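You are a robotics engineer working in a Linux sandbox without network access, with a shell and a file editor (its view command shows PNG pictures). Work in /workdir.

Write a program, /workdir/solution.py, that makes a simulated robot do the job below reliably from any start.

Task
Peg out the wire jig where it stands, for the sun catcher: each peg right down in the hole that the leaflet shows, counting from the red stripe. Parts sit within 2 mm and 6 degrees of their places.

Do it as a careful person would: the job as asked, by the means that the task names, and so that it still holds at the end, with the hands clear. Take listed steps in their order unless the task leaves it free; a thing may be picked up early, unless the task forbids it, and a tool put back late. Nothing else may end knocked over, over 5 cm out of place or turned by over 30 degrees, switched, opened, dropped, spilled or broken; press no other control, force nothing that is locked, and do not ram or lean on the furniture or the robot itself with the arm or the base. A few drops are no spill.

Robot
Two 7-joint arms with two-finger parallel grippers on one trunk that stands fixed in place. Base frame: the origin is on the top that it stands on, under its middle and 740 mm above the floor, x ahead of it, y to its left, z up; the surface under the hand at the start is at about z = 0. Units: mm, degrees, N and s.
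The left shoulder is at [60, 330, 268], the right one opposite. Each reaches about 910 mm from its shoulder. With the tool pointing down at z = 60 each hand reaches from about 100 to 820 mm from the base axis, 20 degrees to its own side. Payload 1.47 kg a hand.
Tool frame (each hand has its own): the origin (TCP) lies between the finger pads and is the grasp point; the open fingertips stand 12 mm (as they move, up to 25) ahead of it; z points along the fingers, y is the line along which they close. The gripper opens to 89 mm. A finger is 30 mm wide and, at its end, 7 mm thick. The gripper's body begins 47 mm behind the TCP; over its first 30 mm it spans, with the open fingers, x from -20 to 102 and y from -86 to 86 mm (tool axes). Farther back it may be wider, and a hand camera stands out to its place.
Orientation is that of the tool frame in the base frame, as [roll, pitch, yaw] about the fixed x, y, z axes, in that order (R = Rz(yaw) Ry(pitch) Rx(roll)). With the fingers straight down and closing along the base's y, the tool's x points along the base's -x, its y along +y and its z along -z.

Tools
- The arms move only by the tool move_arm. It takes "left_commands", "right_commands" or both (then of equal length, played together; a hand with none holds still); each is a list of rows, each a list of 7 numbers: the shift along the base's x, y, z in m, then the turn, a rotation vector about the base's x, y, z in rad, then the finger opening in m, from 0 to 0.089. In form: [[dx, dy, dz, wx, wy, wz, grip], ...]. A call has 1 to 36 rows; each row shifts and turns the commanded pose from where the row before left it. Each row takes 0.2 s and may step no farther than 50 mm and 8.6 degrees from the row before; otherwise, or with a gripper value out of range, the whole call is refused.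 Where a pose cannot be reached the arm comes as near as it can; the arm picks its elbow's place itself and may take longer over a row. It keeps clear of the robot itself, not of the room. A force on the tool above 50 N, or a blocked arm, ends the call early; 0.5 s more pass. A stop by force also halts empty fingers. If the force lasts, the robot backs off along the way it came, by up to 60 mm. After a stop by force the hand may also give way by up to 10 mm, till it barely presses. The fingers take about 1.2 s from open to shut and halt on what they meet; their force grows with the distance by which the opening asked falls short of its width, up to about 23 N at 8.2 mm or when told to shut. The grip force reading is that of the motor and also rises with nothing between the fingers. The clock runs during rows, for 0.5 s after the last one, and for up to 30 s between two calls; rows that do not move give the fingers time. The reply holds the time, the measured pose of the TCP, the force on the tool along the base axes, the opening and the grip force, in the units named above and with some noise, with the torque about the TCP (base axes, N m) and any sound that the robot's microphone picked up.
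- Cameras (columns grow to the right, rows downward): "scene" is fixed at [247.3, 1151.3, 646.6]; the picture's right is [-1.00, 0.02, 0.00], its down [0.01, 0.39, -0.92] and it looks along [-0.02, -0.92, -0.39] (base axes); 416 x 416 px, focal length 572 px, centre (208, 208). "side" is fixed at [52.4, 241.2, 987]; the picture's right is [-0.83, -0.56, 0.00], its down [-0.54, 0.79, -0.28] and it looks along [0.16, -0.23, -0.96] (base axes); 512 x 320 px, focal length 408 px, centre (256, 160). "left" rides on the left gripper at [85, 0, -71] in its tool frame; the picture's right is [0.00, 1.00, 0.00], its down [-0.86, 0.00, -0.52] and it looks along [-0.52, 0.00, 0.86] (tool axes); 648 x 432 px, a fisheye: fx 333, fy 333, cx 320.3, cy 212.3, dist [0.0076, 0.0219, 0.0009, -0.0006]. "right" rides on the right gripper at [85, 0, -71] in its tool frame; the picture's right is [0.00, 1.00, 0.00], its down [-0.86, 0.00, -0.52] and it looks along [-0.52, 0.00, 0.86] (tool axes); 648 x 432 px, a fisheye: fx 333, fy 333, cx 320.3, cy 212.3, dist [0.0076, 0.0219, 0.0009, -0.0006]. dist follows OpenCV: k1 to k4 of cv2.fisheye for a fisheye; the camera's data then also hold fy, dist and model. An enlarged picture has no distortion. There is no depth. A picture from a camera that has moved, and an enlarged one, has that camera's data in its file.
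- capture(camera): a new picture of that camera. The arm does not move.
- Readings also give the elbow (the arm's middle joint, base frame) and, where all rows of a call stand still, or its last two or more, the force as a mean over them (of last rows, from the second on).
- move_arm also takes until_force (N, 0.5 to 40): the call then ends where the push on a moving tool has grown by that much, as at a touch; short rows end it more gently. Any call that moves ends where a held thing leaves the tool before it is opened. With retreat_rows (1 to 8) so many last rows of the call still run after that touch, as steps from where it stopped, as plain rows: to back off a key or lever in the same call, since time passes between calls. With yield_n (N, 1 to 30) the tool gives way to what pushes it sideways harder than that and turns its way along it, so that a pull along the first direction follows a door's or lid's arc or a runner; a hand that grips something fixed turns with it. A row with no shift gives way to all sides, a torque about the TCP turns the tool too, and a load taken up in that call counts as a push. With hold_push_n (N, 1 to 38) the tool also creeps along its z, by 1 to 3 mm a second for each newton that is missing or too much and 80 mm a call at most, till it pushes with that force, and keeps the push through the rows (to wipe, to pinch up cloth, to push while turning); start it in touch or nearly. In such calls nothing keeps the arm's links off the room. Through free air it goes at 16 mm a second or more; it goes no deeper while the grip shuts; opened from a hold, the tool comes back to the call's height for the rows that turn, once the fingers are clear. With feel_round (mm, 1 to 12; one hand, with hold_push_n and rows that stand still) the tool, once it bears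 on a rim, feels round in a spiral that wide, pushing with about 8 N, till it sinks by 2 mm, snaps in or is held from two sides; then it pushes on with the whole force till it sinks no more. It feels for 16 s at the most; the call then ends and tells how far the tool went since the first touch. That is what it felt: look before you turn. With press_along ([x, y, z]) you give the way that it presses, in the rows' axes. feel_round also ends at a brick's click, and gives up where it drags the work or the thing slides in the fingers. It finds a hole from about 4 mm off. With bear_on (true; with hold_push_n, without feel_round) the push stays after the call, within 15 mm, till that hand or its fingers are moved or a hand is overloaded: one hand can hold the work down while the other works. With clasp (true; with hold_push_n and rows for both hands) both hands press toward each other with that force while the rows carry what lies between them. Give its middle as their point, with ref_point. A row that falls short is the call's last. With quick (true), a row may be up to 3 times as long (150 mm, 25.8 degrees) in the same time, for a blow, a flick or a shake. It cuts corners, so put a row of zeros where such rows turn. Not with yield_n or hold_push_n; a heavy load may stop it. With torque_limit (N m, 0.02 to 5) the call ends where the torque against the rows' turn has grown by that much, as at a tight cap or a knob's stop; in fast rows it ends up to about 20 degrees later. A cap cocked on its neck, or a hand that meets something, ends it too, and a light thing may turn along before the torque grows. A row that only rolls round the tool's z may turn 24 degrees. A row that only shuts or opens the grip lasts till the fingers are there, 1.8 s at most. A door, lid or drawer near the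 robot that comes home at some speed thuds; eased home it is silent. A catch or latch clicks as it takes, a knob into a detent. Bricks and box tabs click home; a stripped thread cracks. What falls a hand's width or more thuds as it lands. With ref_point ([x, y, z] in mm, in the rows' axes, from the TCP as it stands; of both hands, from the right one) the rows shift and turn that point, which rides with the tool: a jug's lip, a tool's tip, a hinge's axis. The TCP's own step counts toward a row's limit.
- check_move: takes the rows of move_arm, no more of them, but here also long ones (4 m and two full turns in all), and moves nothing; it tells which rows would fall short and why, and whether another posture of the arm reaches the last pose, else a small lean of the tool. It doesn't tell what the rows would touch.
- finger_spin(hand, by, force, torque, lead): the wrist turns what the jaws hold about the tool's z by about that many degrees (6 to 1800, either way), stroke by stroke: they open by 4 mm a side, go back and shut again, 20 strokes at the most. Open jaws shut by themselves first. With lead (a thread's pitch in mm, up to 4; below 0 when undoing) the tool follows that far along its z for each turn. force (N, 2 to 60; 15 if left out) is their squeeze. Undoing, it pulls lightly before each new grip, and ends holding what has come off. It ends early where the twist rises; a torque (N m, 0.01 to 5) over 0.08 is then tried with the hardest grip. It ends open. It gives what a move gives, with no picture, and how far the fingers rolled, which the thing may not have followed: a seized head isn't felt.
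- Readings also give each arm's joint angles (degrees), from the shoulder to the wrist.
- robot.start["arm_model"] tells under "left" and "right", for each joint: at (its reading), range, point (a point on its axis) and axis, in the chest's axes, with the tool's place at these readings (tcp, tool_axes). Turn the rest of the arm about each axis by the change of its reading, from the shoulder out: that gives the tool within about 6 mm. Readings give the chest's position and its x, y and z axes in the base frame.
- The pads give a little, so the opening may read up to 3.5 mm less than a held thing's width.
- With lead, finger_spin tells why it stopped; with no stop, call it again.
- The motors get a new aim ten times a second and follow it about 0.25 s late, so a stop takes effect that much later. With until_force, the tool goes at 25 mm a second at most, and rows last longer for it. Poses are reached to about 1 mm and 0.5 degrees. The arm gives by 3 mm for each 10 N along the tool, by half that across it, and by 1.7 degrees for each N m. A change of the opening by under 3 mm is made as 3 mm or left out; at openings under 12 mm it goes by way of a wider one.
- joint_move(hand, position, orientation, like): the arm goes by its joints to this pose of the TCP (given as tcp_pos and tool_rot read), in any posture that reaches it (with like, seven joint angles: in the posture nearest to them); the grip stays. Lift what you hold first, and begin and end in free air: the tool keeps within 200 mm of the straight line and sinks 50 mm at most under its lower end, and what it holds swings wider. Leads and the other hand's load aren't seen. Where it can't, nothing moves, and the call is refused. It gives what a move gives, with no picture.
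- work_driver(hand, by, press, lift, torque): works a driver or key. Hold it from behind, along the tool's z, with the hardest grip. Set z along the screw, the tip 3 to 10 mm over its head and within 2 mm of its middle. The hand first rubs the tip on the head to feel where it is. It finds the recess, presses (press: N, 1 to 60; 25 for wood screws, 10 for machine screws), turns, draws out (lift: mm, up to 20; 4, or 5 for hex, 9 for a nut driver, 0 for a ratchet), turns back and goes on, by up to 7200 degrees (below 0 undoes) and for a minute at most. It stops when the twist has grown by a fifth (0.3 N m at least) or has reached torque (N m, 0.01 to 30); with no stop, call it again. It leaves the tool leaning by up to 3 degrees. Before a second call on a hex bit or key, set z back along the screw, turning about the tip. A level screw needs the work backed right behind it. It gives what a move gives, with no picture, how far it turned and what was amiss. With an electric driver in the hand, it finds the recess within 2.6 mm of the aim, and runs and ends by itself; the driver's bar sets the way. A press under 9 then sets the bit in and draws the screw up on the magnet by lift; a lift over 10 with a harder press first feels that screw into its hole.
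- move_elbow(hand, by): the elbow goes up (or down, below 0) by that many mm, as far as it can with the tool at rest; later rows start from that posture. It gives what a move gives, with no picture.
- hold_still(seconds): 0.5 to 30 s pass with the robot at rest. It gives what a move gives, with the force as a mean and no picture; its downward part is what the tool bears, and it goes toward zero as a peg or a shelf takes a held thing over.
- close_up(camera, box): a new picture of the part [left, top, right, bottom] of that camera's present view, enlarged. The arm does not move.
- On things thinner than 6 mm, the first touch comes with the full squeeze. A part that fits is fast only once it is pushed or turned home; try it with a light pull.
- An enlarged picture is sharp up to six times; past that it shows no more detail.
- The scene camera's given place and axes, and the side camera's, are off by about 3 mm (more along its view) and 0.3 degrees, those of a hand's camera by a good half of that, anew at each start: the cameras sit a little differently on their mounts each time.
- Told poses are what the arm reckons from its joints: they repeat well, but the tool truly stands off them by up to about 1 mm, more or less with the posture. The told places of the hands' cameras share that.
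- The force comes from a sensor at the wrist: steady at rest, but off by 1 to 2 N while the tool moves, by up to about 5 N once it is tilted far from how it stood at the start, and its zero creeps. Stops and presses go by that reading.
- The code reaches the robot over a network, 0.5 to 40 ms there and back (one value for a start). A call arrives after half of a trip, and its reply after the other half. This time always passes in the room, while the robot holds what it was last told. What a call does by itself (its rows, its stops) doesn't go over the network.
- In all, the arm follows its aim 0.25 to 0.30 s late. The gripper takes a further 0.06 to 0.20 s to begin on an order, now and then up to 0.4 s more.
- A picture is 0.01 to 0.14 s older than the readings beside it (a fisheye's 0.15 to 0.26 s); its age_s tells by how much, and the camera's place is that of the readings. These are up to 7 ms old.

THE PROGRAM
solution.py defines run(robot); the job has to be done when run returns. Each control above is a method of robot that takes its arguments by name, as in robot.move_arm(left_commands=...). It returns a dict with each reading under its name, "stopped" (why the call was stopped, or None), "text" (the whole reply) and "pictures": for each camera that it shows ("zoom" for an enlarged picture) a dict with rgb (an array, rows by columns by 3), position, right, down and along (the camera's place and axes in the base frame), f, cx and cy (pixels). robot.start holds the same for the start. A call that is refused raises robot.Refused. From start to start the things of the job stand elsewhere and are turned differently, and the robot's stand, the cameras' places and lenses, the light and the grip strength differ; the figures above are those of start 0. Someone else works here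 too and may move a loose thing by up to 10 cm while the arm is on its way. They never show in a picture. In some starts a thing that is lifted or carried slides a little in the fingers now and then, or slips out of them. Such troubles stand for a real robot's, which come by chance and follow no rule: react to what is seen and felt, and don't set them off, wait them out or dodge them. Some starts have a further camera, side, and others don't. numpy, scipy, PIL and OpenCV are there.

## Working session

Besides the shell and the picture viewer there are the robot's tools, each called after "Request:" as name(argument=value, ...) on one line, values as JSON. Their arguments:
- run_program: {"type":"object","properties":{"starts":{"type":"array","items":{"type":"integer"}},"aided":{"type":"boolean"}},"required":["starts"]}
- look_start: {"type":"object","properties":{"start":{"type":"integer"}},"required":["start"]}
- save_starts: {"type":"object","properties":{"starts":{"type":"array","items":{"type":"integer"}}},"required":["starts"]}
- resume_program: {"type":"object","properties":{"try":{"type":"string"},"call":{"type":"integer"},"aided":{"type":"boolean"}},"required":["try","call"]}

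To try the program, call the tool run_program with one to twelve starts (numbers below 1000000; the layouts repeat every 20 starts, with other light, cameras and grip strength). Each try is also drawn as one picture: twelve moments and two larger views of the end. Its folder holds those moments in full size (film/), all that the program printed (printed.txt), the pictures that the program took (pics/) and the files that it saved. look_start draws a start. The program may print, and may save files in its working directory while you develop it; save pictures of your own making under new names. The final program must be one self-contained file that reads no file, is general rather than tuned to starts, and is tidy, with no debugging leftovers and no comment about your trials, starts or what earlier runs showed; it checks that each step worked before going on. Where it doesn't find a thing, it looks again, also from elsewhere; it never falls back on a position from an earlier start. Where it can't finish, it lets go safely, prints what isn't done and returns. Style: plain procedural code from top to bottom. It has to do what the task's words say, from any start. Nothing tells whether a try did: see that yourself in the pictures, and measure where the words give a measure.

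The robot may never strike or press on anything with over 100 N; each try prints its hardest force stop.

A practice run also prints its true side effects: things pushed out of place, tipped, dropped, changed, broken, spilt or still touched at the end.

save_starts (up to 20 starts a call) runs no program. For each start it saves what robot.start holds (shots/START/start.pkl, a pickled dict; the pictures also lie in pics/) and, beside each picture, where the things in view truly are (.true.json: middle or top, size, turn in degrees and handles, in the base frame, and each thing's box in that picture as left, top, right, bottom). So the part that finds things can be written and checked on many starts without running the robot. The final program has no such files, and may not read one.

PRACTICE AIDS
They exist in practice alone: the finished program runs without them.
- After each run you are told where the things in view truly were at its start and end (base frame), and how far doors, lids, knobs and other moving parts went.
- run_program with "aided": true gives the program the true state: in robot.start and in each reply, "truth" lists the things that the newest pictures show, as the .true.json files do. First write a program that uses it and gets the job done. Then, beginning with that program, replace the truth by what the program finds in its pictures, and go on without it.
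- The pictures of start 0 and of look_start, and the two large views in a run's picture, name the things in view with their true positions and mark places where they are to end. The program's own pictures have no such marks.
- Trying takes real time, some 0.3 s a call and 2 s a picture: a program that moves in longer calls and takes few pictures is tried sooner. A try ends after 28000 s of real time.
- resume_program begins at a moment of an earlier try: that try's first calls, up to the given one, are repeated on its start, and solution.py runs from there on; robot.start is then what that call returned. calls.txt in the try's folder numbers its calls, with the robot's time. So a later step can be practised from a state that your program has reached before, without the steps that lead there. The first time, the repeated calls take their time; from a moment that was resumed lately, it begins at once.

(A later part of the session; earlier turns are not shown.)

```bash
cd /workdir && wc -l src/* && cat src/00_head* src/10_camera* src/20_jig*
```

```text
   85 src/00_head.py
   52 src/10_camera.py
  124 src/20_jig.py
   54 src/30_leaflet.py
  163 src/40_pegs.py
  133 src/50_model.py
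  129 src/60_move.py
  200 src/70_look.py
  218 src/80_handle.py
  150 src/90_run.py
 1308 total
"""Pegs out the wire jig as its leaflet shows. Units: mm, degrees, N; base frame unless noted."""
import itertools

import cv2
import numpy as np
from scipy import ndimage
from scipy.optimize import least_squares
from scipy.spatial import cKDTree
from scipy.spatial.transform import Rotation

# The kit. A peg is a dict: colour, centre (of its head) and axis (from the head to the pin).
RADIUS = {'blue': 12.0, 'red': 9.0, 'gold': 6.0}    # of the heads, in the order of the leaflet's steps
HEAD, PIN, PIN_RADIUS = 22.0, 12.0, 3.0
PITCH, HOLE_RADIUS, JIG_TOP = 19.0, 3.5, 27.0
NODES = np.array(list(itertools.product(range(-3, 4), repeat=2)), float)   # away from the stripe, leftward
BLOCKS = [(0, 100, 220, 11.0), (0, 77, 77, JIG_TOP),     # board, jig and rails: offset to the left,
          (145, 91, 15, 25.0), (-145, 91, 15, 25.0)]     # half depth, half width, top
LEAN, LEAFLET_WIDTH, LEAFLET_HEIGHT = 27.0, 420.0, 297.0

# The robot.
SIDE = {'left': 1, 'right': -1}
OTHER = {'left': 'right', 'right': 'left'}
PARKING = {'left': np.array([460, 520, 280.0]), 'right': np.array([480, -375, 260.0])}
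GATE = {'left': np.array([340, 300, 270.0]), 'right': np.array([340, -300, 270.0])}    # on the way to parking
MEETING = np.array([280, 0, 200.0])     # where one hand passes a peg to the other
WIDE = 89.0         # the fingers' widest opening
HOVER = 110.0       # the TCP's height for carrying and for a close look
X, Y, UP = np.eye(3)

state = {}      # the newest readings
grips = {}      # per hand: the opening last asked for
held = {}       # per hand: the peg that it holds, in its tool frame
lenses = {}     # per hand: its camera's data, in its tool frame
mounts = {}     # per hand: the measured error of its camera's told place and axes
scene = {}      # what has been seen: jig, leaflet, loose and seated pegs


class Trouble(Exception):
    """A step did not work."""


class NoWay(Trouble):
    """An arm cannot get to a pose; nothing has been touched."""


# ---------------------------------------------------------------- geometry

def unit(v):
    return v / np.linalg.norm(v, axis=-1, keepdims=True)


def turn(vector):
    return cv2.Rodrigues(np.array(vector, float))[0]


def rotvec(matrix):
    return Rotation.from_matrix(matrix).as_rotvec()


def heading(degrees):
    return np.array([np.cos(np.radians(degrees)), np.sin(np.radians(degrees)), 0.0])


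def bearing(v):
    return np.degrees(np.arctan2(v[1], v[0]))


def angle_between(a, b):
    return np.degrees(np.arccos(np.clip(unit(a) @ unit(b), -1, 1)))


def frame(z, x):
    """Axes, as columns, with this z and with x as near to the given one as can be."""
    z = unit(z)
    x = unit(x - z * (x @ z))
    return np.column_stack([x, np.cross(z, x), z])


def at_height(point, z):
    return np.array([point[0], point[1], z], float)


def grid(xs, ys):
    return np.stack(np.meshgrid(xs, ys, indexing='ij'), -1)


# ---------------------------------------------------------------- cameras

def camera_pose(view, mount=None):
    """The place and the axes (rows: right, down, along) of the camera that took a view."""
    mount = mounts[view['hand']] if mount is None else mount
    axes = np.array([view['right'], view['down'], view['along']])
    return view['position'] + mount[:3] @ axes, turn(np.radians(mount[3:])) @ axes


def project(view, points, mount=None):
    """The pixels (column, row) at which points lie in a view."""
    origin, axes = camera_pose(view, mount)
    local = (points - origin) @ axes.T
    if 'dist' in view:
        off_axis = np.maximum(np.linalg.norm(local[..., :2], axis=-1), 1e-9)
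        theta = np.arctan2(off_axis, local[..., 2])
        scale = theta * np.polyval([*view['dist'][::-1], 1], np.minimum(theta, 1.4) ** 2) / off_axis
    else:
        scale = 1 / np.maximum(local[..., 2], 1)
    return local[..., :2] * scale[..., None] * [view['f'], view.get('fy', view['f'])] + principal_point(view)


def principal_point(view):
    return np.array([view['cx'], view['cy']]) - 0.5


def sight_line(view, pixel):
    """The camera's place and the direction in which it sees a pixel."""
    origin, axes = camera_pose(view)
    flat = (pixel - principal_point(view)) / [view['f'], view.get('fy', view['f'])]
    if 'dist' in view:
        theta = bent = max(np.linalg.norm(flat), 1e-9)
        for _ in range(6):
            theta = bent / np.polyval([*view['dist'][::-1], 1], theta ** 2)
        flat = flat * np.tan(theta) / bent
    return origin, unit(np.append(flat, 1) @ axes)


def sample(image, pixels):
    """An image's values at an array (rows by columns by 2) of pixels; zero outside it."""
    return cv2.remap(image, pixels.astype(np.float32), None, cv2.INTER_LINEAR)


def in_picture(view, pixels, margin=2):
    size = np.array(view['rgb'].shape[1::-1])
    return np.all((pixels >= margin) & (pixels <= size - 1 - margin), axis=-1)


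def log_colours(view, blur):
    return np.log(cv2.GaussianBlur(view['rgb'].astype(np.float32), (0, 0), blur) + 8)


# ---------------------------------------------------------------- the jig

def dark_dots(view, origin, plane, half, radius, contrast):
    """The middles of the round dark spots on a plane (two axes, as rows), in the plane's own axes."""
    grey = log_colours(view, 0.6).mean(axis=2)
    step = radius / 4
    spots = grid(np.arange(-half[0], half[0], step), np.arange(-half[1], half[1], step))
    flat = ndimage.gaussian_filter(sample(grey, project(view, origin + spots @ plane)), 1.2)
    around = [np.roll(flat, np.rint(7 * heading(a)[:2]).astype(int), (0, 1)) for a in np.arange(22.5, 360, 45)]
    depth = np.min(around, axis=0) - flat
    peaks = spots[(depth > contrast) & (depth == ndimage.maximum_filter(depth, 9))]
    ways = np.array([heading(a)[:2] for a in np.arange(7.5, 360, 15)])
    radii = radius * np.linspace(0.4, 1.6, 25)
    dots = []
    for dot in peaks:
        for _ in range(2):
            spokes = sample(np.exp(grey), project(view, origin + (dot + ways[:, None] * radii[:, None]) @ plane))
            rise = np.maximum(np.diff(spokes, axis=1), 0) ** 3 + 1e-9
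            rim = rise @ (radii[1:] + radii[:-1]) / 2 / rise.sum(axis=1)
            shift = 2 * rim @ ways / len(ways)
            dot = dot + shift
        if np.std(rim - ways @ shift) < 0.1 * radius:
            dots.append(dot)
    return np.reshape(dots, (-1, 2))


def lattices(dots, pitches):
    """Each 7 by 7 lattice among dots, the fullest first: its nodes' count, its middle and its two steps."""
    found = []
    tree = cKDTree(dots)
    for seed in dots if len(dots) > 20 else []:
        way = dots[tree.query(seed, 2)[1][1]] - seed
        if not pitches[0] < np.linalg.norm(way) < pitches[1]:
            continue
        layout = np.array([seed, way, [-way[1], way[0]]])
        for reach in (1.5, 2.5, 4.5, 6.5):
            exact = (dots - layout[0]) @ np.linalg.pinv(layout[1:])
            nodes = np.rint(exact)
            on = (np.abs(exact - nodes).max(axis=1) < 0.15) & (np.abs(nodes).max(axis=1) < reach)
            layout = np.linalg.lstsq(np.column_stack([np.ones(on.sum()), nodes[on]]), dots[on], rcond=None)[0]
        counts = [np.sum(np.abs(nodes[on] - middle).max(axis=1) <= 3) for middle in NODES]
        found.append((max(counts), layout[0] + NODES[np.argmax(counts)] @ layout[1:], layout[1:]))
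    return sorted(found, key=lambda lattice: -lattice[0])


def count_from_stripe(view, middle, steps):
    """A lattice's two steps in space, turned so that the first leads away from its red stripe; or None."""
    colours = log_colours(view, 0.6)
    redness = colours[..., 0] - colours[..., 1:].max(axis=2)
    turned = [np.linalg.matrix_power(np.array([[0, 1], [-1, 0]]), k) @ steps for k in range(4)]
    stripe = grid([-3.75], np.linspace(-2.8, 2.8, 15))
    scores = [np.median(sample(redness, project(view, middle + stripe @ way))) for way in turned]
    return turned[np.argmax(scores)] if max(scores) > 0.25 else None


def jig_point(offsets, jig=None):
    """Points of the jig's top from their offsets: away from the stripe and to the left."""
    x, y, yaw, top = scene['jig'] if jig is None else jig
    return np.array([x, y, top]) + offsets @ np.array([heading(yaw), heading(yaw + 90)])


def jig_offsets(points):
    x, y, yaw, _ = scene['jig']
    return (points - np.array([x, y, 0])) @ np.array([heading(yaw), heading(yaw + 90)]).T


def ground(point, margin=0):
    """The height of the bench, board, rail or jig under a point or within a margin of it."""
    ahead, left = jig_offsets(point)
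    return max([0.0] + [top for middle, depth, width, top in BLOCKS
                        if abs(ahead) < depth + margin and abs(left - middle) < width + margin])


def search_jig(view):
    """The jig's pose (x, y, yaw, top), if its holes and its stripe show in this view."""
    origin, plane = at_height(view['position'], JIG_TOP), np.array([X, Y])
    for count, middle, steps in lattices(dark_dots(view, origin, plane, (320, 320), HOLE_RADIUS, 0.3), (17, 21)):
        middle, steps = origin + middle @ plane, steps @ plane
        if count >= 30 and np.abs(np.linalg.svd(steps)[1] - PITCH).max() < 0.6:
            steps = count_from_stripe(view, middle, steps)
            if steps is not None:
                return np.array([middle[0], middle[1], bearing(steps[0]), JIG_TOP])
    return None


def holes_in(view, jig):
    """The holes that show near where this pose of the jig puts them: their offsets and their pixels."""
    origin, plane = jig_point(np.zeros(2), jig), np.array([heading(jig[2]), heading(jig[2] + 90)])
    dots = dark_dots(view, origin, plane, (74, 74), HOLE_RADIUS, 0.25)
    offsets = np.clip(np.rint(dots / PITCH), -3, 3) * PITCH
    near = np.linalg.norm(dots - offsets, axis=1) < 6
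    return offsets[near], project(view, origin + dots[near] @ plane)


def hole_errors(view, holes, jig, mount=None):
    """How far off the holes are seen, in about mm."""
    points = jig_point(holes[0], jig)
    scale = np.linalg.norm(points - view['position'], axis=1, keepdims=True) / view['f']
    return ((project(view, points, mount) - holes[1]) * scale).ravel()


def fit_mount(views, jig):
    """The camera's mount error and the jig's pose that explain a hand's views of the jig best."""
    holes = [holes_in(view, jig) for view in views]
    if sum(len(offsets) >= 20 for offsets, _ in holes) < 3:
        return None

    def errors(p):
        seen = [hole_errors(view, found, np.append(p[6:], JIG_TOP), p[:6]) for view, found in zip(views, holes)]
        return np.concatenate([*seen, 0.1 * p[:3], 0.6 * p[3:6]])

    best = least_squares(errors, np.append(np.zeros(6), jig[:3]), loss='soft_l1', f_scale=0.3).x
    return best[:6], np.append(best[6:], JIG_TOP)


def track_jig(view, jig):
    """The jig's pose, measured anew near the given one; None if too few holes show there."""
    holes = holes_in(view, jig)
    if len(holes[0]) < 10:
        return None
    fit = least_squares(lambda p: hole_errors(view, holes, p), jig, loss='soft_l1', f_scale=0.3)
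    return fit.x if np.median(np.abs(fit.fun)) < 0.3 and abs(fit.x[3] - JIG_TOP) < 4 else None
```

```bash
cd /workdir && cat src/30_leaflet* src/40_pegs*
```

```text
# ---------------------------------------------------------------- the leaflet

def search_leaflet(views):
    """The middle of the leaflet's foot, where wood gives way to paper, and the way it leans; or None."""
    start = at_height(scene['jig'], 0)
    best = (0.3, None, None)
    colours = [log_colours(view, 0.8) for view in views]
    for yaw in np.arange(-24, 24.1, 1.5):
        spots = start + grid(np.arange(104, 330, 2.0), np.arange(-480, 481, 8.0)) @ [heading(yaw), heading(yaw + 90)]
        steps = []
        for view, colour in zip(views, colours):
            seen = sample(colour, project(view, spots))
            wood = seen[..., 0] - seen[..., 2]
            lit = np.minimum(seen[:-4, :, 1], seen[4:, :, 1]) > 4.3
            steps.append(np.clip((wood[:-4] - wood[4:]) / 0.15, 0, 1) * lit)
        score = ndimage.uniform_filter(np.max(steps, axis=0) - 0.15, (3, int(LEAFLET_WIDTH / 8)), mode='constant')
        row, column = np.unravel_index(score.argmax(), score.shape)
        if score.max() > best[0]:
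            best = (score.max(), spots[row, column], yaw)
    return None if best[1] is None else dict(foot=best[1], yaw=best[2])


def leaflet_axes():
    """Up the leaflet's face, and leftward along it."""
    yaw, lean = scene['leaflet']['yaw'], np.radians(LEAN)
    return np.array([np.sin(lean) * heading(yaw) + np.cos(lean) * UP, heading(yaw + 90)])


def plan_panel():
    """The middle of the leaflet's last panel, the one that shows the jig from above."""
    return scene['leaflet']['foot'] + np.array([0.22 * LEAFLET_HEIGHT, -LEAFLET_WIDTH / 3]) @ leaflet_axes()


def read_panel(view):
    """The pegs that the panel shows, as a sorted list of (colour, row, column) from its middle hole; or None."""
    origin, plane = plan_panel(), leaflet_axes()
    for count, middle, steps in lattices(dark_dots(view, origin, plane, (85, 95), 2.7, 0.2), (11, 18)):
        longer, shorter = np.linalg.svd(steps)[1]
        if count < 30 or shorter < 0.9 * longer or np.linalg.norm(middle) > 50:
            continue
        middle = origin + middle @ plane
        steps = count_from_stripe(view, middle, steps @ plane)
        if steps is None:
            continue
        discs = NODES[:, None] + grid(*2 * [np.linspace(-0.25, 0.25, 7)]).reshape(-1, 2)
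        pixels = project(view, middle + discs @ steps)
        shares = np.array([sample(tint(view, colour), pixels).mean(axis=1) for colour in RADIUS])
        pegs = [(list(RADIUS)[shares[:, k].argmax()], int(row), int(column))
                for k, (row, column) in enumerate(NODES) if shares[:, k].max() > 0.25]
        if count + len(pegs) >= len(NODES):
            return sorted(pegs)
    return None


# ---------------------------------------------------------------- seeing pegs

def tint(view, colour):
    """For each pixel, from 0 to 1: whether it has a peg's colour rather than wood's, the mat's or steel's."""
    if colour not in view:
        red, green, blue = np.moveaxis(log_colours(view, 0.6 if 'dist' in view else 1.2), 2, 0)
        warm, yellow = red - green, green - blue
        margin = {'blue': np.minimum(-yellow - 0.09, blue - red - 0.2),
                  'red': warm - 0.28 - 0.6 * np.maximum(yellow, 0),
                  'gold': np.minimum(yellow - np.maximum(0.48, 0.3 + 1.15 * warm), warm + 0.12)}[colour]
        view[colour] = np.clip(0.5 + margin / 0.2, 0, 1)
    return view[colour]


def patches(view, colour):
    """The convex hulls, in pixels, of a colour's patches."""
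    size = 3 if 'dist' in view else 7
    mask = cv2.morphologyEx((tint(view, colour) > 0.5).astype(np.uint8), cv2.MORPH_CLOSE, np.ones((3, 3)))
    cv2.fillPoly(mask, cv2.findContours(mask, cv2.RETR_EXTERNAL, cv2.CHAIN_APPROX_SIMPLE)[0], 1)
    mask = cv2.morphologyEx(mask, cv2.MORPH_OPEN, np.ones((size, size)))
    return [cv2.convexHull(c) for c in cv2.findContours(mask, cv2.RETR_EXTERNAL, cv2.CHAIN_APPROX_SIMPLE)[0]]


def sightings(view, colour):
    """The sight lines to the patches that are of about a peg's size and could lie on the bench."""
    lines = []
    for hull in patches(view, colour):
        moments = cv2.moments(hull)
        if moments['m00'] < 8 or not in_picture(view, hull[:, 0]).all():
            continue
        origin, way = sight_line(view, np.array([moments['m10'], moments['m01']]) / moments['m00'])
        if way[2] < -0.35:
            scale = (25 - origin[2]) / way[2] / view['f']
            fullness = moments['m00'] * scale ** 2 / (2 * RADIUS[colour] * HEAD)
            if 0.15 < fullness < 2.6 and 2 * cv2.minEnclosingCircle(hull)[1] * scale < 55:
                lines.append((origin, way))
    return lines


def crossing(lines):
    """The point nearest to several sight lines, and the most by which one misses it."""
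    across = [np.eye(3) - np.outer(way, way) for _, way in lines]
    point = np.linalg.solve(sum(across) + 1e-9 * np.eye(3), sum(a @ o for a, (o, _) in zip(across, lines)))
    return point, max(np.linalg.norm(a @ (point - o)) for a, (o, _) in zip(across, lines))


def spot_heads(views, colour):
    """The places on the bench where at least two views agree on a head, the best attested first."""
    lines = [(k, line) for k, view in enumerate(views) for line in sightings(view, colour)]
    groups = []
    for (i, a), (j, b) in itertools.combinations(lines, 2):
        point, miss = crossing([a, b])
        if i != j and miss < 4 and -4 < point[2] < 52 and angle_between(a[1], b[1]) > 6:
            group = [n for n, (_, (o, way)) in enumerate(lines) if np.linalg.norm(np.cross(point - o, way)) < 5]
            groups.append((-len(group), miss, group))
    heads, used = [], set()
    for _, _, group in sorted(groups):
        group = [n for n in group if n not in used]
        if len({lines[n][0] for n in group}) >= 2:
            used.update(group)
            point = crossing([lines[n][1] for n in group])[0]
            if -4 < point[2] < 52 and all(np.linalg.norm(point - head) > 11 for head in heads):
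                heads.append(point)
    return heads


def cylinder(centre, axis, radius, length, rings=None):
    """Points around a cylinder: on its chamfered ends or, with rings, evenly along it."""
    ends = [(radius - 0.6, length / 2), (radius, length / 2 - 0.6)]
    levels = [(r, s * z) for r, z in ends for s in (-1, 1)]
    if rings:
        levels = [(radius, z) for z in np.linspace(-length / 2, length / 2, rings)]
    angles = np.radians(np.arange(0, 360, 12))
    local = [np.column_stack([r * np.cos(angles), r * np.sin(angles), np.full(len(angles), z)]) for r, z in levels]
    return centre + np.concatenate(local) @ frame(axis, np.roll(np.abs(axis), 1) * [1, -2, 3]).T


def outline(view, points, count=56):
    """Evenly spread points on the outline of a convex body, and the step in pixels of 1 mm outward."""
    pixels = project(view, points)
    hull = cv2.convexHull(pixels.astype(np.float32), clockwise=False, returnPoints=False)[:, 0]
    hull = np.append(hull, hull[0])
    sides = np.diff(pixels[hull], axis=0)
    run = np.append(0, np.cumsum(np.linalg.norm(sides, axis=1)))
    stations = (np.arange(count) + 0.5) * run[-1] / count
    side = np.searchsorted(run, stations) - 1
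    share = ((stations - run[side]) / (run[side + 1] - run[side]))[:, None]
    on = points[hull[side]] * (1 - share) + points[hull[side + 1]] * share
    depth = (on - view['position']) @ view['along']
    return on, unit(sides[side] @ [[0, -1], [1, 0]]) * view['f'] / depth[:, None]


def edge_offsets(view, peg, reach):
    """Along a head's outline: its points, their outward steps, and where and how clearly its colour ends."""
    on, outward = outline(view, cylinder(peg['centre'], peg['axis'], RADIUS[peg['colour']], HEAD))
    pixels = project(view, on)
    offsets = np.linspace(-reach - 0.5, reach + 0.5, int(20 * reach) + 11)
    profiles = sample(tint(view, peg['colour']), pixels[:, None] + outward[:, None] * offsets[:, None])
    drop = -ndimage.gaussian_filter1d(profiles, 2, axis=1, order=1, mode='nearest') * 5
    best = np.argmax(drop * np.exp(-0.5 * (offsets / reach) ** 2), axis=1)
    clear = np.clip(2 * drop[np.arange(len(on)), best] - 0.2, 0, 1)
    return on, outward, offsets[best], clear * in_picture(view, pixels + outward * offsets[best, None], 6)


def fit_head(views, peg, freedoms, reaches=(8, 8, 6, 4, 3, 2, 1.5, 1, 1)):
    """The peg, moved till its head's outline lies on the edges seen; its 'fit' is the share that does.

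    Each freedom is a shift and a turn, six numbers, of the size that is to be expected.
    """
    freedoms = np.array(freedoms, float)
    for reach in reaches:
        rows, wanted = [0.5 * np.eye(len(freedoms))], [np.zeros(len(freedoms))]
        for view in views:
            on, outward, offsets, clear = edge_offsets(view, peg, reach)
            moved = on + 0.01 * (freedoms[:, None, :3] + np.cross(freedoms[:, None, 3:], on - peg['centre']))
            slope = 100 * ((project(view, moved) - project(view, on)) * outward).sum(2) / (outward ** 2).sum(1)
            weight = np.sqrt(clear / (1 + (2.5 * offsets / reach) ** 2))
            rows.append(slope.T * weight[:, None])
            wanted.append(offsets * weight)
        move = np.linalg.lstsq(np.concatenate(rows), np.concatenate(wanted), rcond=None)[0] @ freedoms
        peg = dict(peg, centre=peg['centre'] + move[:3], axis=turn(move[3:]) @ peg['axis'])
    return dict(peg, fit=np.mean([outline_fit(view, peg, 0.5) for view in views]))


def outline_fit(view, peg, tolerance):
    """The share of a head's outline along which its colour ends within this tolerance."""
    _, _, offsets, clear = edge_offsets(view, peg, 2 * tolerance)
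    return np.mean(clear * (np.abs(offsets) <= tolerance))


def pin_contrast(view, peg, end):
    """How clearly a pin shows at one end (1 or -1, along the axis) of a head."""
    tip = peg['centre'] + end * peg['axis'] * (HEAD / 2 + PIN - 3)
    on, outward = outline(view, cylinder(tip, peg['axis'], PIN_RADIUS, 6))
    outer = end * (on - tip) @ peg['axis'] > -2
    pixels, outward = project(view, on[outer]), outward[outer]
    profiles = sample(log_colours(view, 1.5), pixels[:, None] + outward[:, None] * np.linspace(-1.5, 1.2, 10)[:, None])
    return np.quantile(np.linalg.norm(np.ptp(profiles, axis=1), axis=1), 0.25)


SHIFTS = [[*(3 * way), 0, 0, 0] for way in np.eye(3)]
TILTS = [[0, 0, 0, *(0.2 * way)] for way in np.eye(3)]


def fit_loose_peg(views, colour, near):
    """The peg of this colour that enlarged views show at about this place, or None."""
    guesses = [dict(colour=colour, centre=near, axis=axis) for axis in (-UP, *map(heading, range(0, 180, 30)))]
    peg = max((fit_head(views, guess, SHIFTS + TILTS) for guess in guesses), key=lambda found: found['fit'])
    if peg['fit'] < 0.4:
        return None
    if peg['axis'][2] > 0:
        peg['axis'] = -peg['axis']
    if angle_between(peg['axis'], -UP) < 7:
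        peg = fit_head(views, dict(peg, axis=-UP), SHIFTS, (1.5, 1, 1))
    below, above = (np.mean([pin_contrast(view, peg, end) for view in views]) for end in (1, -1))
    if peg['axis'][2] > -0.8:
        pin_up = above > below
    else:
        on_its_head = peg['centre'][2] - HEAD / 2 - ground(peg['centre'], 2) < PIN / 2
        pin_up = on_its_head and (above > 0.5 or peg['centre'][2] < HEAD / 2 + PIN / 2)
    return dict(peg, axis=-peg['axis'] if pin_up else peg['axis'])
```

```bash
cd /workdir && cat src/50_model* src/60_move*
```

```text
# ---------------------------------------------------------------- the arm and the room it needs

def pose(hand):
    """The TCP's place and the tool's axes, as columns."""
    axes = Rotation.from_euler('xyz', state[hand + '_tool_rot'], degrees=True).as_matrix()
    return np.array(state[hand + '_tcp_pos'], float), axes


def joints(hand):
    return np.array(state[hand + '_joint angles'], float)


def down(azimuth, lean=0):
    """The tool's axes with the fingers down and the camera on this side; a lean above 0 raises the camera."""
    return frame(-UP, heading(azimuth)) @ turn(np.radians(lean) * Y)


def chain(hand, angles):
    """For these joint angles: the TCP, the tool's axes, and a point and the axis of each joint."""
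    model = state['arm_model'][hand]
    axes, origin = np.array(state['chest axes']).T, np.array(state['chest position'], float)
    pivots, hinges = [], []
    for zero, point, hinge, angle in zip(model['at'], model['point'], model['axis'], angles):
        pivots.append(origin + axes @ point)
        hinges.append(unit(axes @ hinge))
        axes = turn(hinges[-1] * np.radians(angle - zero)) @ axes
        origin = pivots[-1] - axes @ point
    return origin + axes @ model['tcp'], axes @ np.transpose(model['tool_axes']), np.array(pivots), np.array(hinges)


def shoulder(hand):
    return at_height(state['arm_model'][hand]['point'][0], state['chest position'][2])


def solve(hand, position, axes, seed):
    """The joint angles for a pose, found from a seed whose third angle they keep; or None."""
    angles, free = np.array(seed, float), [0, 1, 3, 4, 5, 6]
    for _ in range(40):
        tcp, tool, pivots, hinges = chain(hand, angles)
        error = np.append(position - tcp, 200 * rotvec(axes @ tool.T))
        if np.linalg.norm(error) < 0.3:
            return angles
        slopes = np.hstack([np.cross(hinges, tcp - pivots), 200 * hinges])[free].T
        step = np.degrees(np.linalg.solve(slopes.T @ slopes + 25 * np.eye(6), slopes.T @ error))
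        angles[free] += step * min(1, 20 / np.abs(step).max())
    return None


def posture(hand, position, axes, twist=0):
    """Joint angles for a pose, clear of their limits, the upper arm twisted by this much; or None."""
    side = SIDE[hand]
    swing = -side * bearing(position - 200 * axes[:, 2] - shoulder(hand))
    seed = [swing - twist, 0, twist, 140, 0, 40, swing + side * bearing(axes[:, 0])]
    angles = solve(hand, position, axes, seed if axes[2, 2] < -0.5 else [swing, -20, 0, 165, 90, 90, -150])
    if angles is None:
        return None
    angles[6] = (angles[6] + 180) % 360 - 180
    low, high = np.transpose(state['arm_model'][hand]['range'])
    elbow = chain(hand, angles)[2][3]
    return angles if np.all((angles > low + 7) & (angles < high - 7)) and elbow[1] > elbow_limit() else None


def elbow_limit():
    """How far to the right an elbow may go: the bench ends at a wall there."""
    return scene['jig'][1] - 495 if 'jig' in scene else shoulder('right')[1] - 100


def fingertip(width):
    """How far the fingertips stand ahead of the TCP at an opening."""
    return np.sqrt(55 ** 2 - (width / 2 - 9) ** 2) - 30


def clearance(position, axes, width, points):
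    """How far a hand that comes along its z to this pose keeps from some points; a gap ahead counts double."""
    half, tip = width / 2, fingertip(width)
    boxes = [(-15, 15, half + 7, tip), (-10, 10, half + 15, tip - 9), (-16, 16, half + 20, tip - 34),
             (-16, 16, half + 35, tip - 46), (-20, 20, min(half + 52, 86), tip - 57),
             (-20, 104, 25, -47), (-45, 45, 50, -77)]       # pads, links, camera and wrist: x from, to, y, front
    x, y, z = ((points - position) @ axes).T
    gaps = [np.maximum(np.maximum(least - x, x - most), 0) ** 2 + np.maximum(np.abs(y) - side, 0) ** 2
            + 4 * np.maximum(z - front, 0) ** 2 for least, most, side, front in boxes]
    return np.sqrt(np.min(gaps, initial=1e6))


def tall_things():
    """Points on the leaflet, on the trunk and its clamp, and on the arms' columns."""
    posts = [(np.zeros(3), 50, 300), (58 * X, 32, 85)] + [(shoulder(hand), 55, 330) for hand in SIDE]
    points = [cylinder(at_height(foot, top / 2), UP, radius, top, int(top / 15)) for foot, radius, top in posts]
    if 'leaflet' in scene:
        face = grid(np.linspace(0, LEAFLET_HEIGHT, 31), np.linspace(-0.53, 0.53, 45) * LEAFLET_WIDTH)
        points.append(scene['leaflet']['foot'] + face.reshape(-1, 2) @ leaflet_axes())
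    return np.concatenate(points)


def low_things(near, but=None):
    """Points on the board, the jig, the rails and the pegs around a place, but for one peg."""
    points = []
    for middle, depth, width, top in BLOCKS:
        offsets = grid(np.linspace(-depth, depth, depth), middle + np.linspace(-width, width, width))
        points.append(jig_point(offsets.reshape(-1, 2), [*scene['jig'][:3], top]))
    for peg in scene['loose'] + scene['seated']:
        if peg is not but:
            points.append(cylinder(peg['centre'], peg['axis'], RADIUS[peg['colour']], HEAD, 12))
            points.append(cylinder(peg['centre'] + peg['axis'] * (HEAD + PIN) / 2, peg['axis'], PIN_RADIUS, PIN, 7))
    points = np.concatenate(points)
    return points[np.linalg.norm((points - near)[:, :2], axis=1) < 70]


def reachable(hand, position, axes, width, margin=12):
    return clearance(position, axes, width, tall_things()) > margin and posture(hand, position, axes) is not None


def hops(hand, start, end, depth=3):
    """Postures from one to another, so close that turning the joints evenly keeps the TCP on a straight line."""
    straight = (chain(hand, start)[0] + chain(hand, end)[0]) / 2
    curved, axes = chain(hand, (start + end) / 2)[:2]
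    middle = solve(hand, straight, axes, (start + end) / 2) if depth else None
    if middle is None or np.linalg.norm(curved - straight) < 12 or middle[3] > 176:
        return [end]
    return hops(hand, start, middle, depth - 1) + hops(hand, middle, end, depth - 1)


def way_is_free(hand, postures):
    """Whether the hand keeps off the tall things, and the elbow off the wall, from posture to posture."""
    things, width = tall_things(), state[hand + '_gripper_width']
    for start, end in zip(postures, postures[1:]):
        for share in np.linspace(0, 1, 2 + int(np.abs(end - start).max() / 6))[1:]:
            tcp, axes, pivots, _ = chain(hand, start + share * (end - start))
            if clearance(tcp, axes, width, things) < 8 or pivots[3][1] < elbow_limit() - 15:
                return False
    return True


# ---------------------------------------------------------------- moving

def note(reply):
    state.update(reply)
    return reply


def rows_to(hand, position, axes=None, step=20):
    """Rows that lead straight from the present pose to another."""
    here, tool = pose(hand)
    way, twist = position - here, np.zeros(3) if axes is None else rotvec(axes @ tool.T)
    count = int(max(1, np.ceil(np.linalg.norm(way) / step), np.ceil(np.degrees(np.linalg.norm(twist)) / 6)))
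    return [[*map(float, way / count / 1000), *map(float, twist / count), grips[hand] / 1000]] * count


def still_rows(hand, count):
    return [[0.0] * 6 + [grips[hand] / 1000]] * count


def play(robot, hand, rows, **options):
    """Plays rows with one hand; returns why they were stopped, or None."""
    for first in range(0, len(rows), 36):
        if note(robot.move_arm(**{hand + '_commands': rows[first:first + 36]}, **options))['stopped']:
            break
    return state['stopped']


def glide(robot, hand, position, axes=None, step=20):
    """Moves a hand in a straight line through free air."""
    stopped = play(robot, hand, rows_to(hand, position, axes, step))
    if stopped or np.linalg.norm(pose(hand)[0] - position) > 3:
        raise Trouble(f'the {hand} hand did not get to {np.round(position)}: {stopped}')


def in_reach(robot, hand, position, axes=None):
    """Whether the robot itself finds a straight move in reach."""
    return 'fall short' not in robot.check_move(**{hand + '_commands': rows_to(hand, position, axes, 40)})['text']


def set_grip(robot, hand, width):
    """Opens or shuts the fingers and waits for them; returns the opening that they come to."""
    grips[hand] = float(width)
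    play(robot, hand, still_rows(hand, 3))
    return state[hand + '_gripper_width']


def over_jig(height):
    return at_height(scene['jig'], height)


def swing(robot, hand, position, axes, angles):
    """Takes an arm by its joints to a pose, in the posture given."""
    orientation = Rotation.from_matrix(axes @ turn(1e-3 * Y)).as_euler('xyz', degrees=True)
    try:
        note(robot.joint_move(hand=hand, position=[*map(float, position)], orientation=[*map(float, orientation)],
                              like=[*map(float, angles)]))
    except robot.Refused as refusal:
        raise NoWay(f'the {hand} arm cannot go to {np.round(position)}: {refusal}') from None
    if state['stopped']:
        raise Trouble(f'the {hand} arm was stopped on its way: {state["stopped"]}')


def travel(robot, hand, position, axes, twist=0):
    """Takes a hand to a pose in free air: straight or, where something is in the way, by way of the jig."""
    start, goal = joints(hand), posture(hand, position, axes, twist)
    if goal is None:
        raise NoWay(f'{np.round(position)} is out of the {hand} arm\'s reach')
    routes = [[goal]]
    if 'jig' in scene:
        height = max(pose(hand)[0][2], position[2])
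        for hub in (over_jig(height), over_jig(height + 70)):
            angles = next(filter(lambda q: q is not None, (posture(hand, hub, down(a)) for a in (0, 90))), None)
            if angles is not None:
                routes.append([np.append(angles[:6], start[6]), np.append(angles[:6], goal[6]), goal])
    for route in routes:
        way = [angles for a, b in zip([start] + route, route) for angles in hops(hand, a, b)]
        if way_is_free(hand, [start] + way):
            for angles in way[:-1]:
                swing(robot, hand, *chain(hand, angles)[:2], angles)
            swing(robot, hand, position, axes, goal)
            return
    raise NoWay(f'the {hand} hand has no free way to {np.round(position)}')


def wrist_at(hand, position, roll):
    """The axes of a hand that points down at a place, its last joint at this angle."""
    return down(bearing(position - shoulder(hand)) + SIDE[hand] * roll)


def travel_to_any(robot, hand, poses):
    """Takes a hand to the first of some poses that it can get to; returns that pose's number."""
    for number, (position, axes) in enumerate(poses[:12]):
        try:
            travel(robot, hand, position, axes)
            return number
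        except NoWay:
            continue
    raise NoWay(f'the {hand} hand cannot get to where it is needed')


def is_parked(hand):
    return np.linalg.norm(pose(hand)[0] - PARKING[hand]) < 10


def park(robot, hand):
    """Takes a hand up and out to its own side, the bulge of its shoulder turned away from the work."""
    if not is_parked(hand):
        travel(robot, hand, GATE[hand], wrist_at(hand, GATE[hand], -120))
        travel(robot, hand, PARKING[hand], wrist_at(hand, PARKING[hand], -120), -52)


def unpark(robot, hand):
    if is_parked(hand):
        travel(robot, hand, GATE[hand], wrist_at(hand, GATE[hand], -120))


def take_turn(robot, hand):
    """Leaves the bench to one hand."""
    park(robot, OTHER[hand])
    unpark(robot, hand)
    scene['hand'] = hand


def wrist_turn(hand, position, axes):
    """About how far the last joint has to turn for a pose."""
    roll = SIDE[hand] * (bearing(axes[:, 0]) - bearing(position - shoulder(hand)))
    return abs((roll + 180) % 360 - 180 - joints(hand)[6])
```

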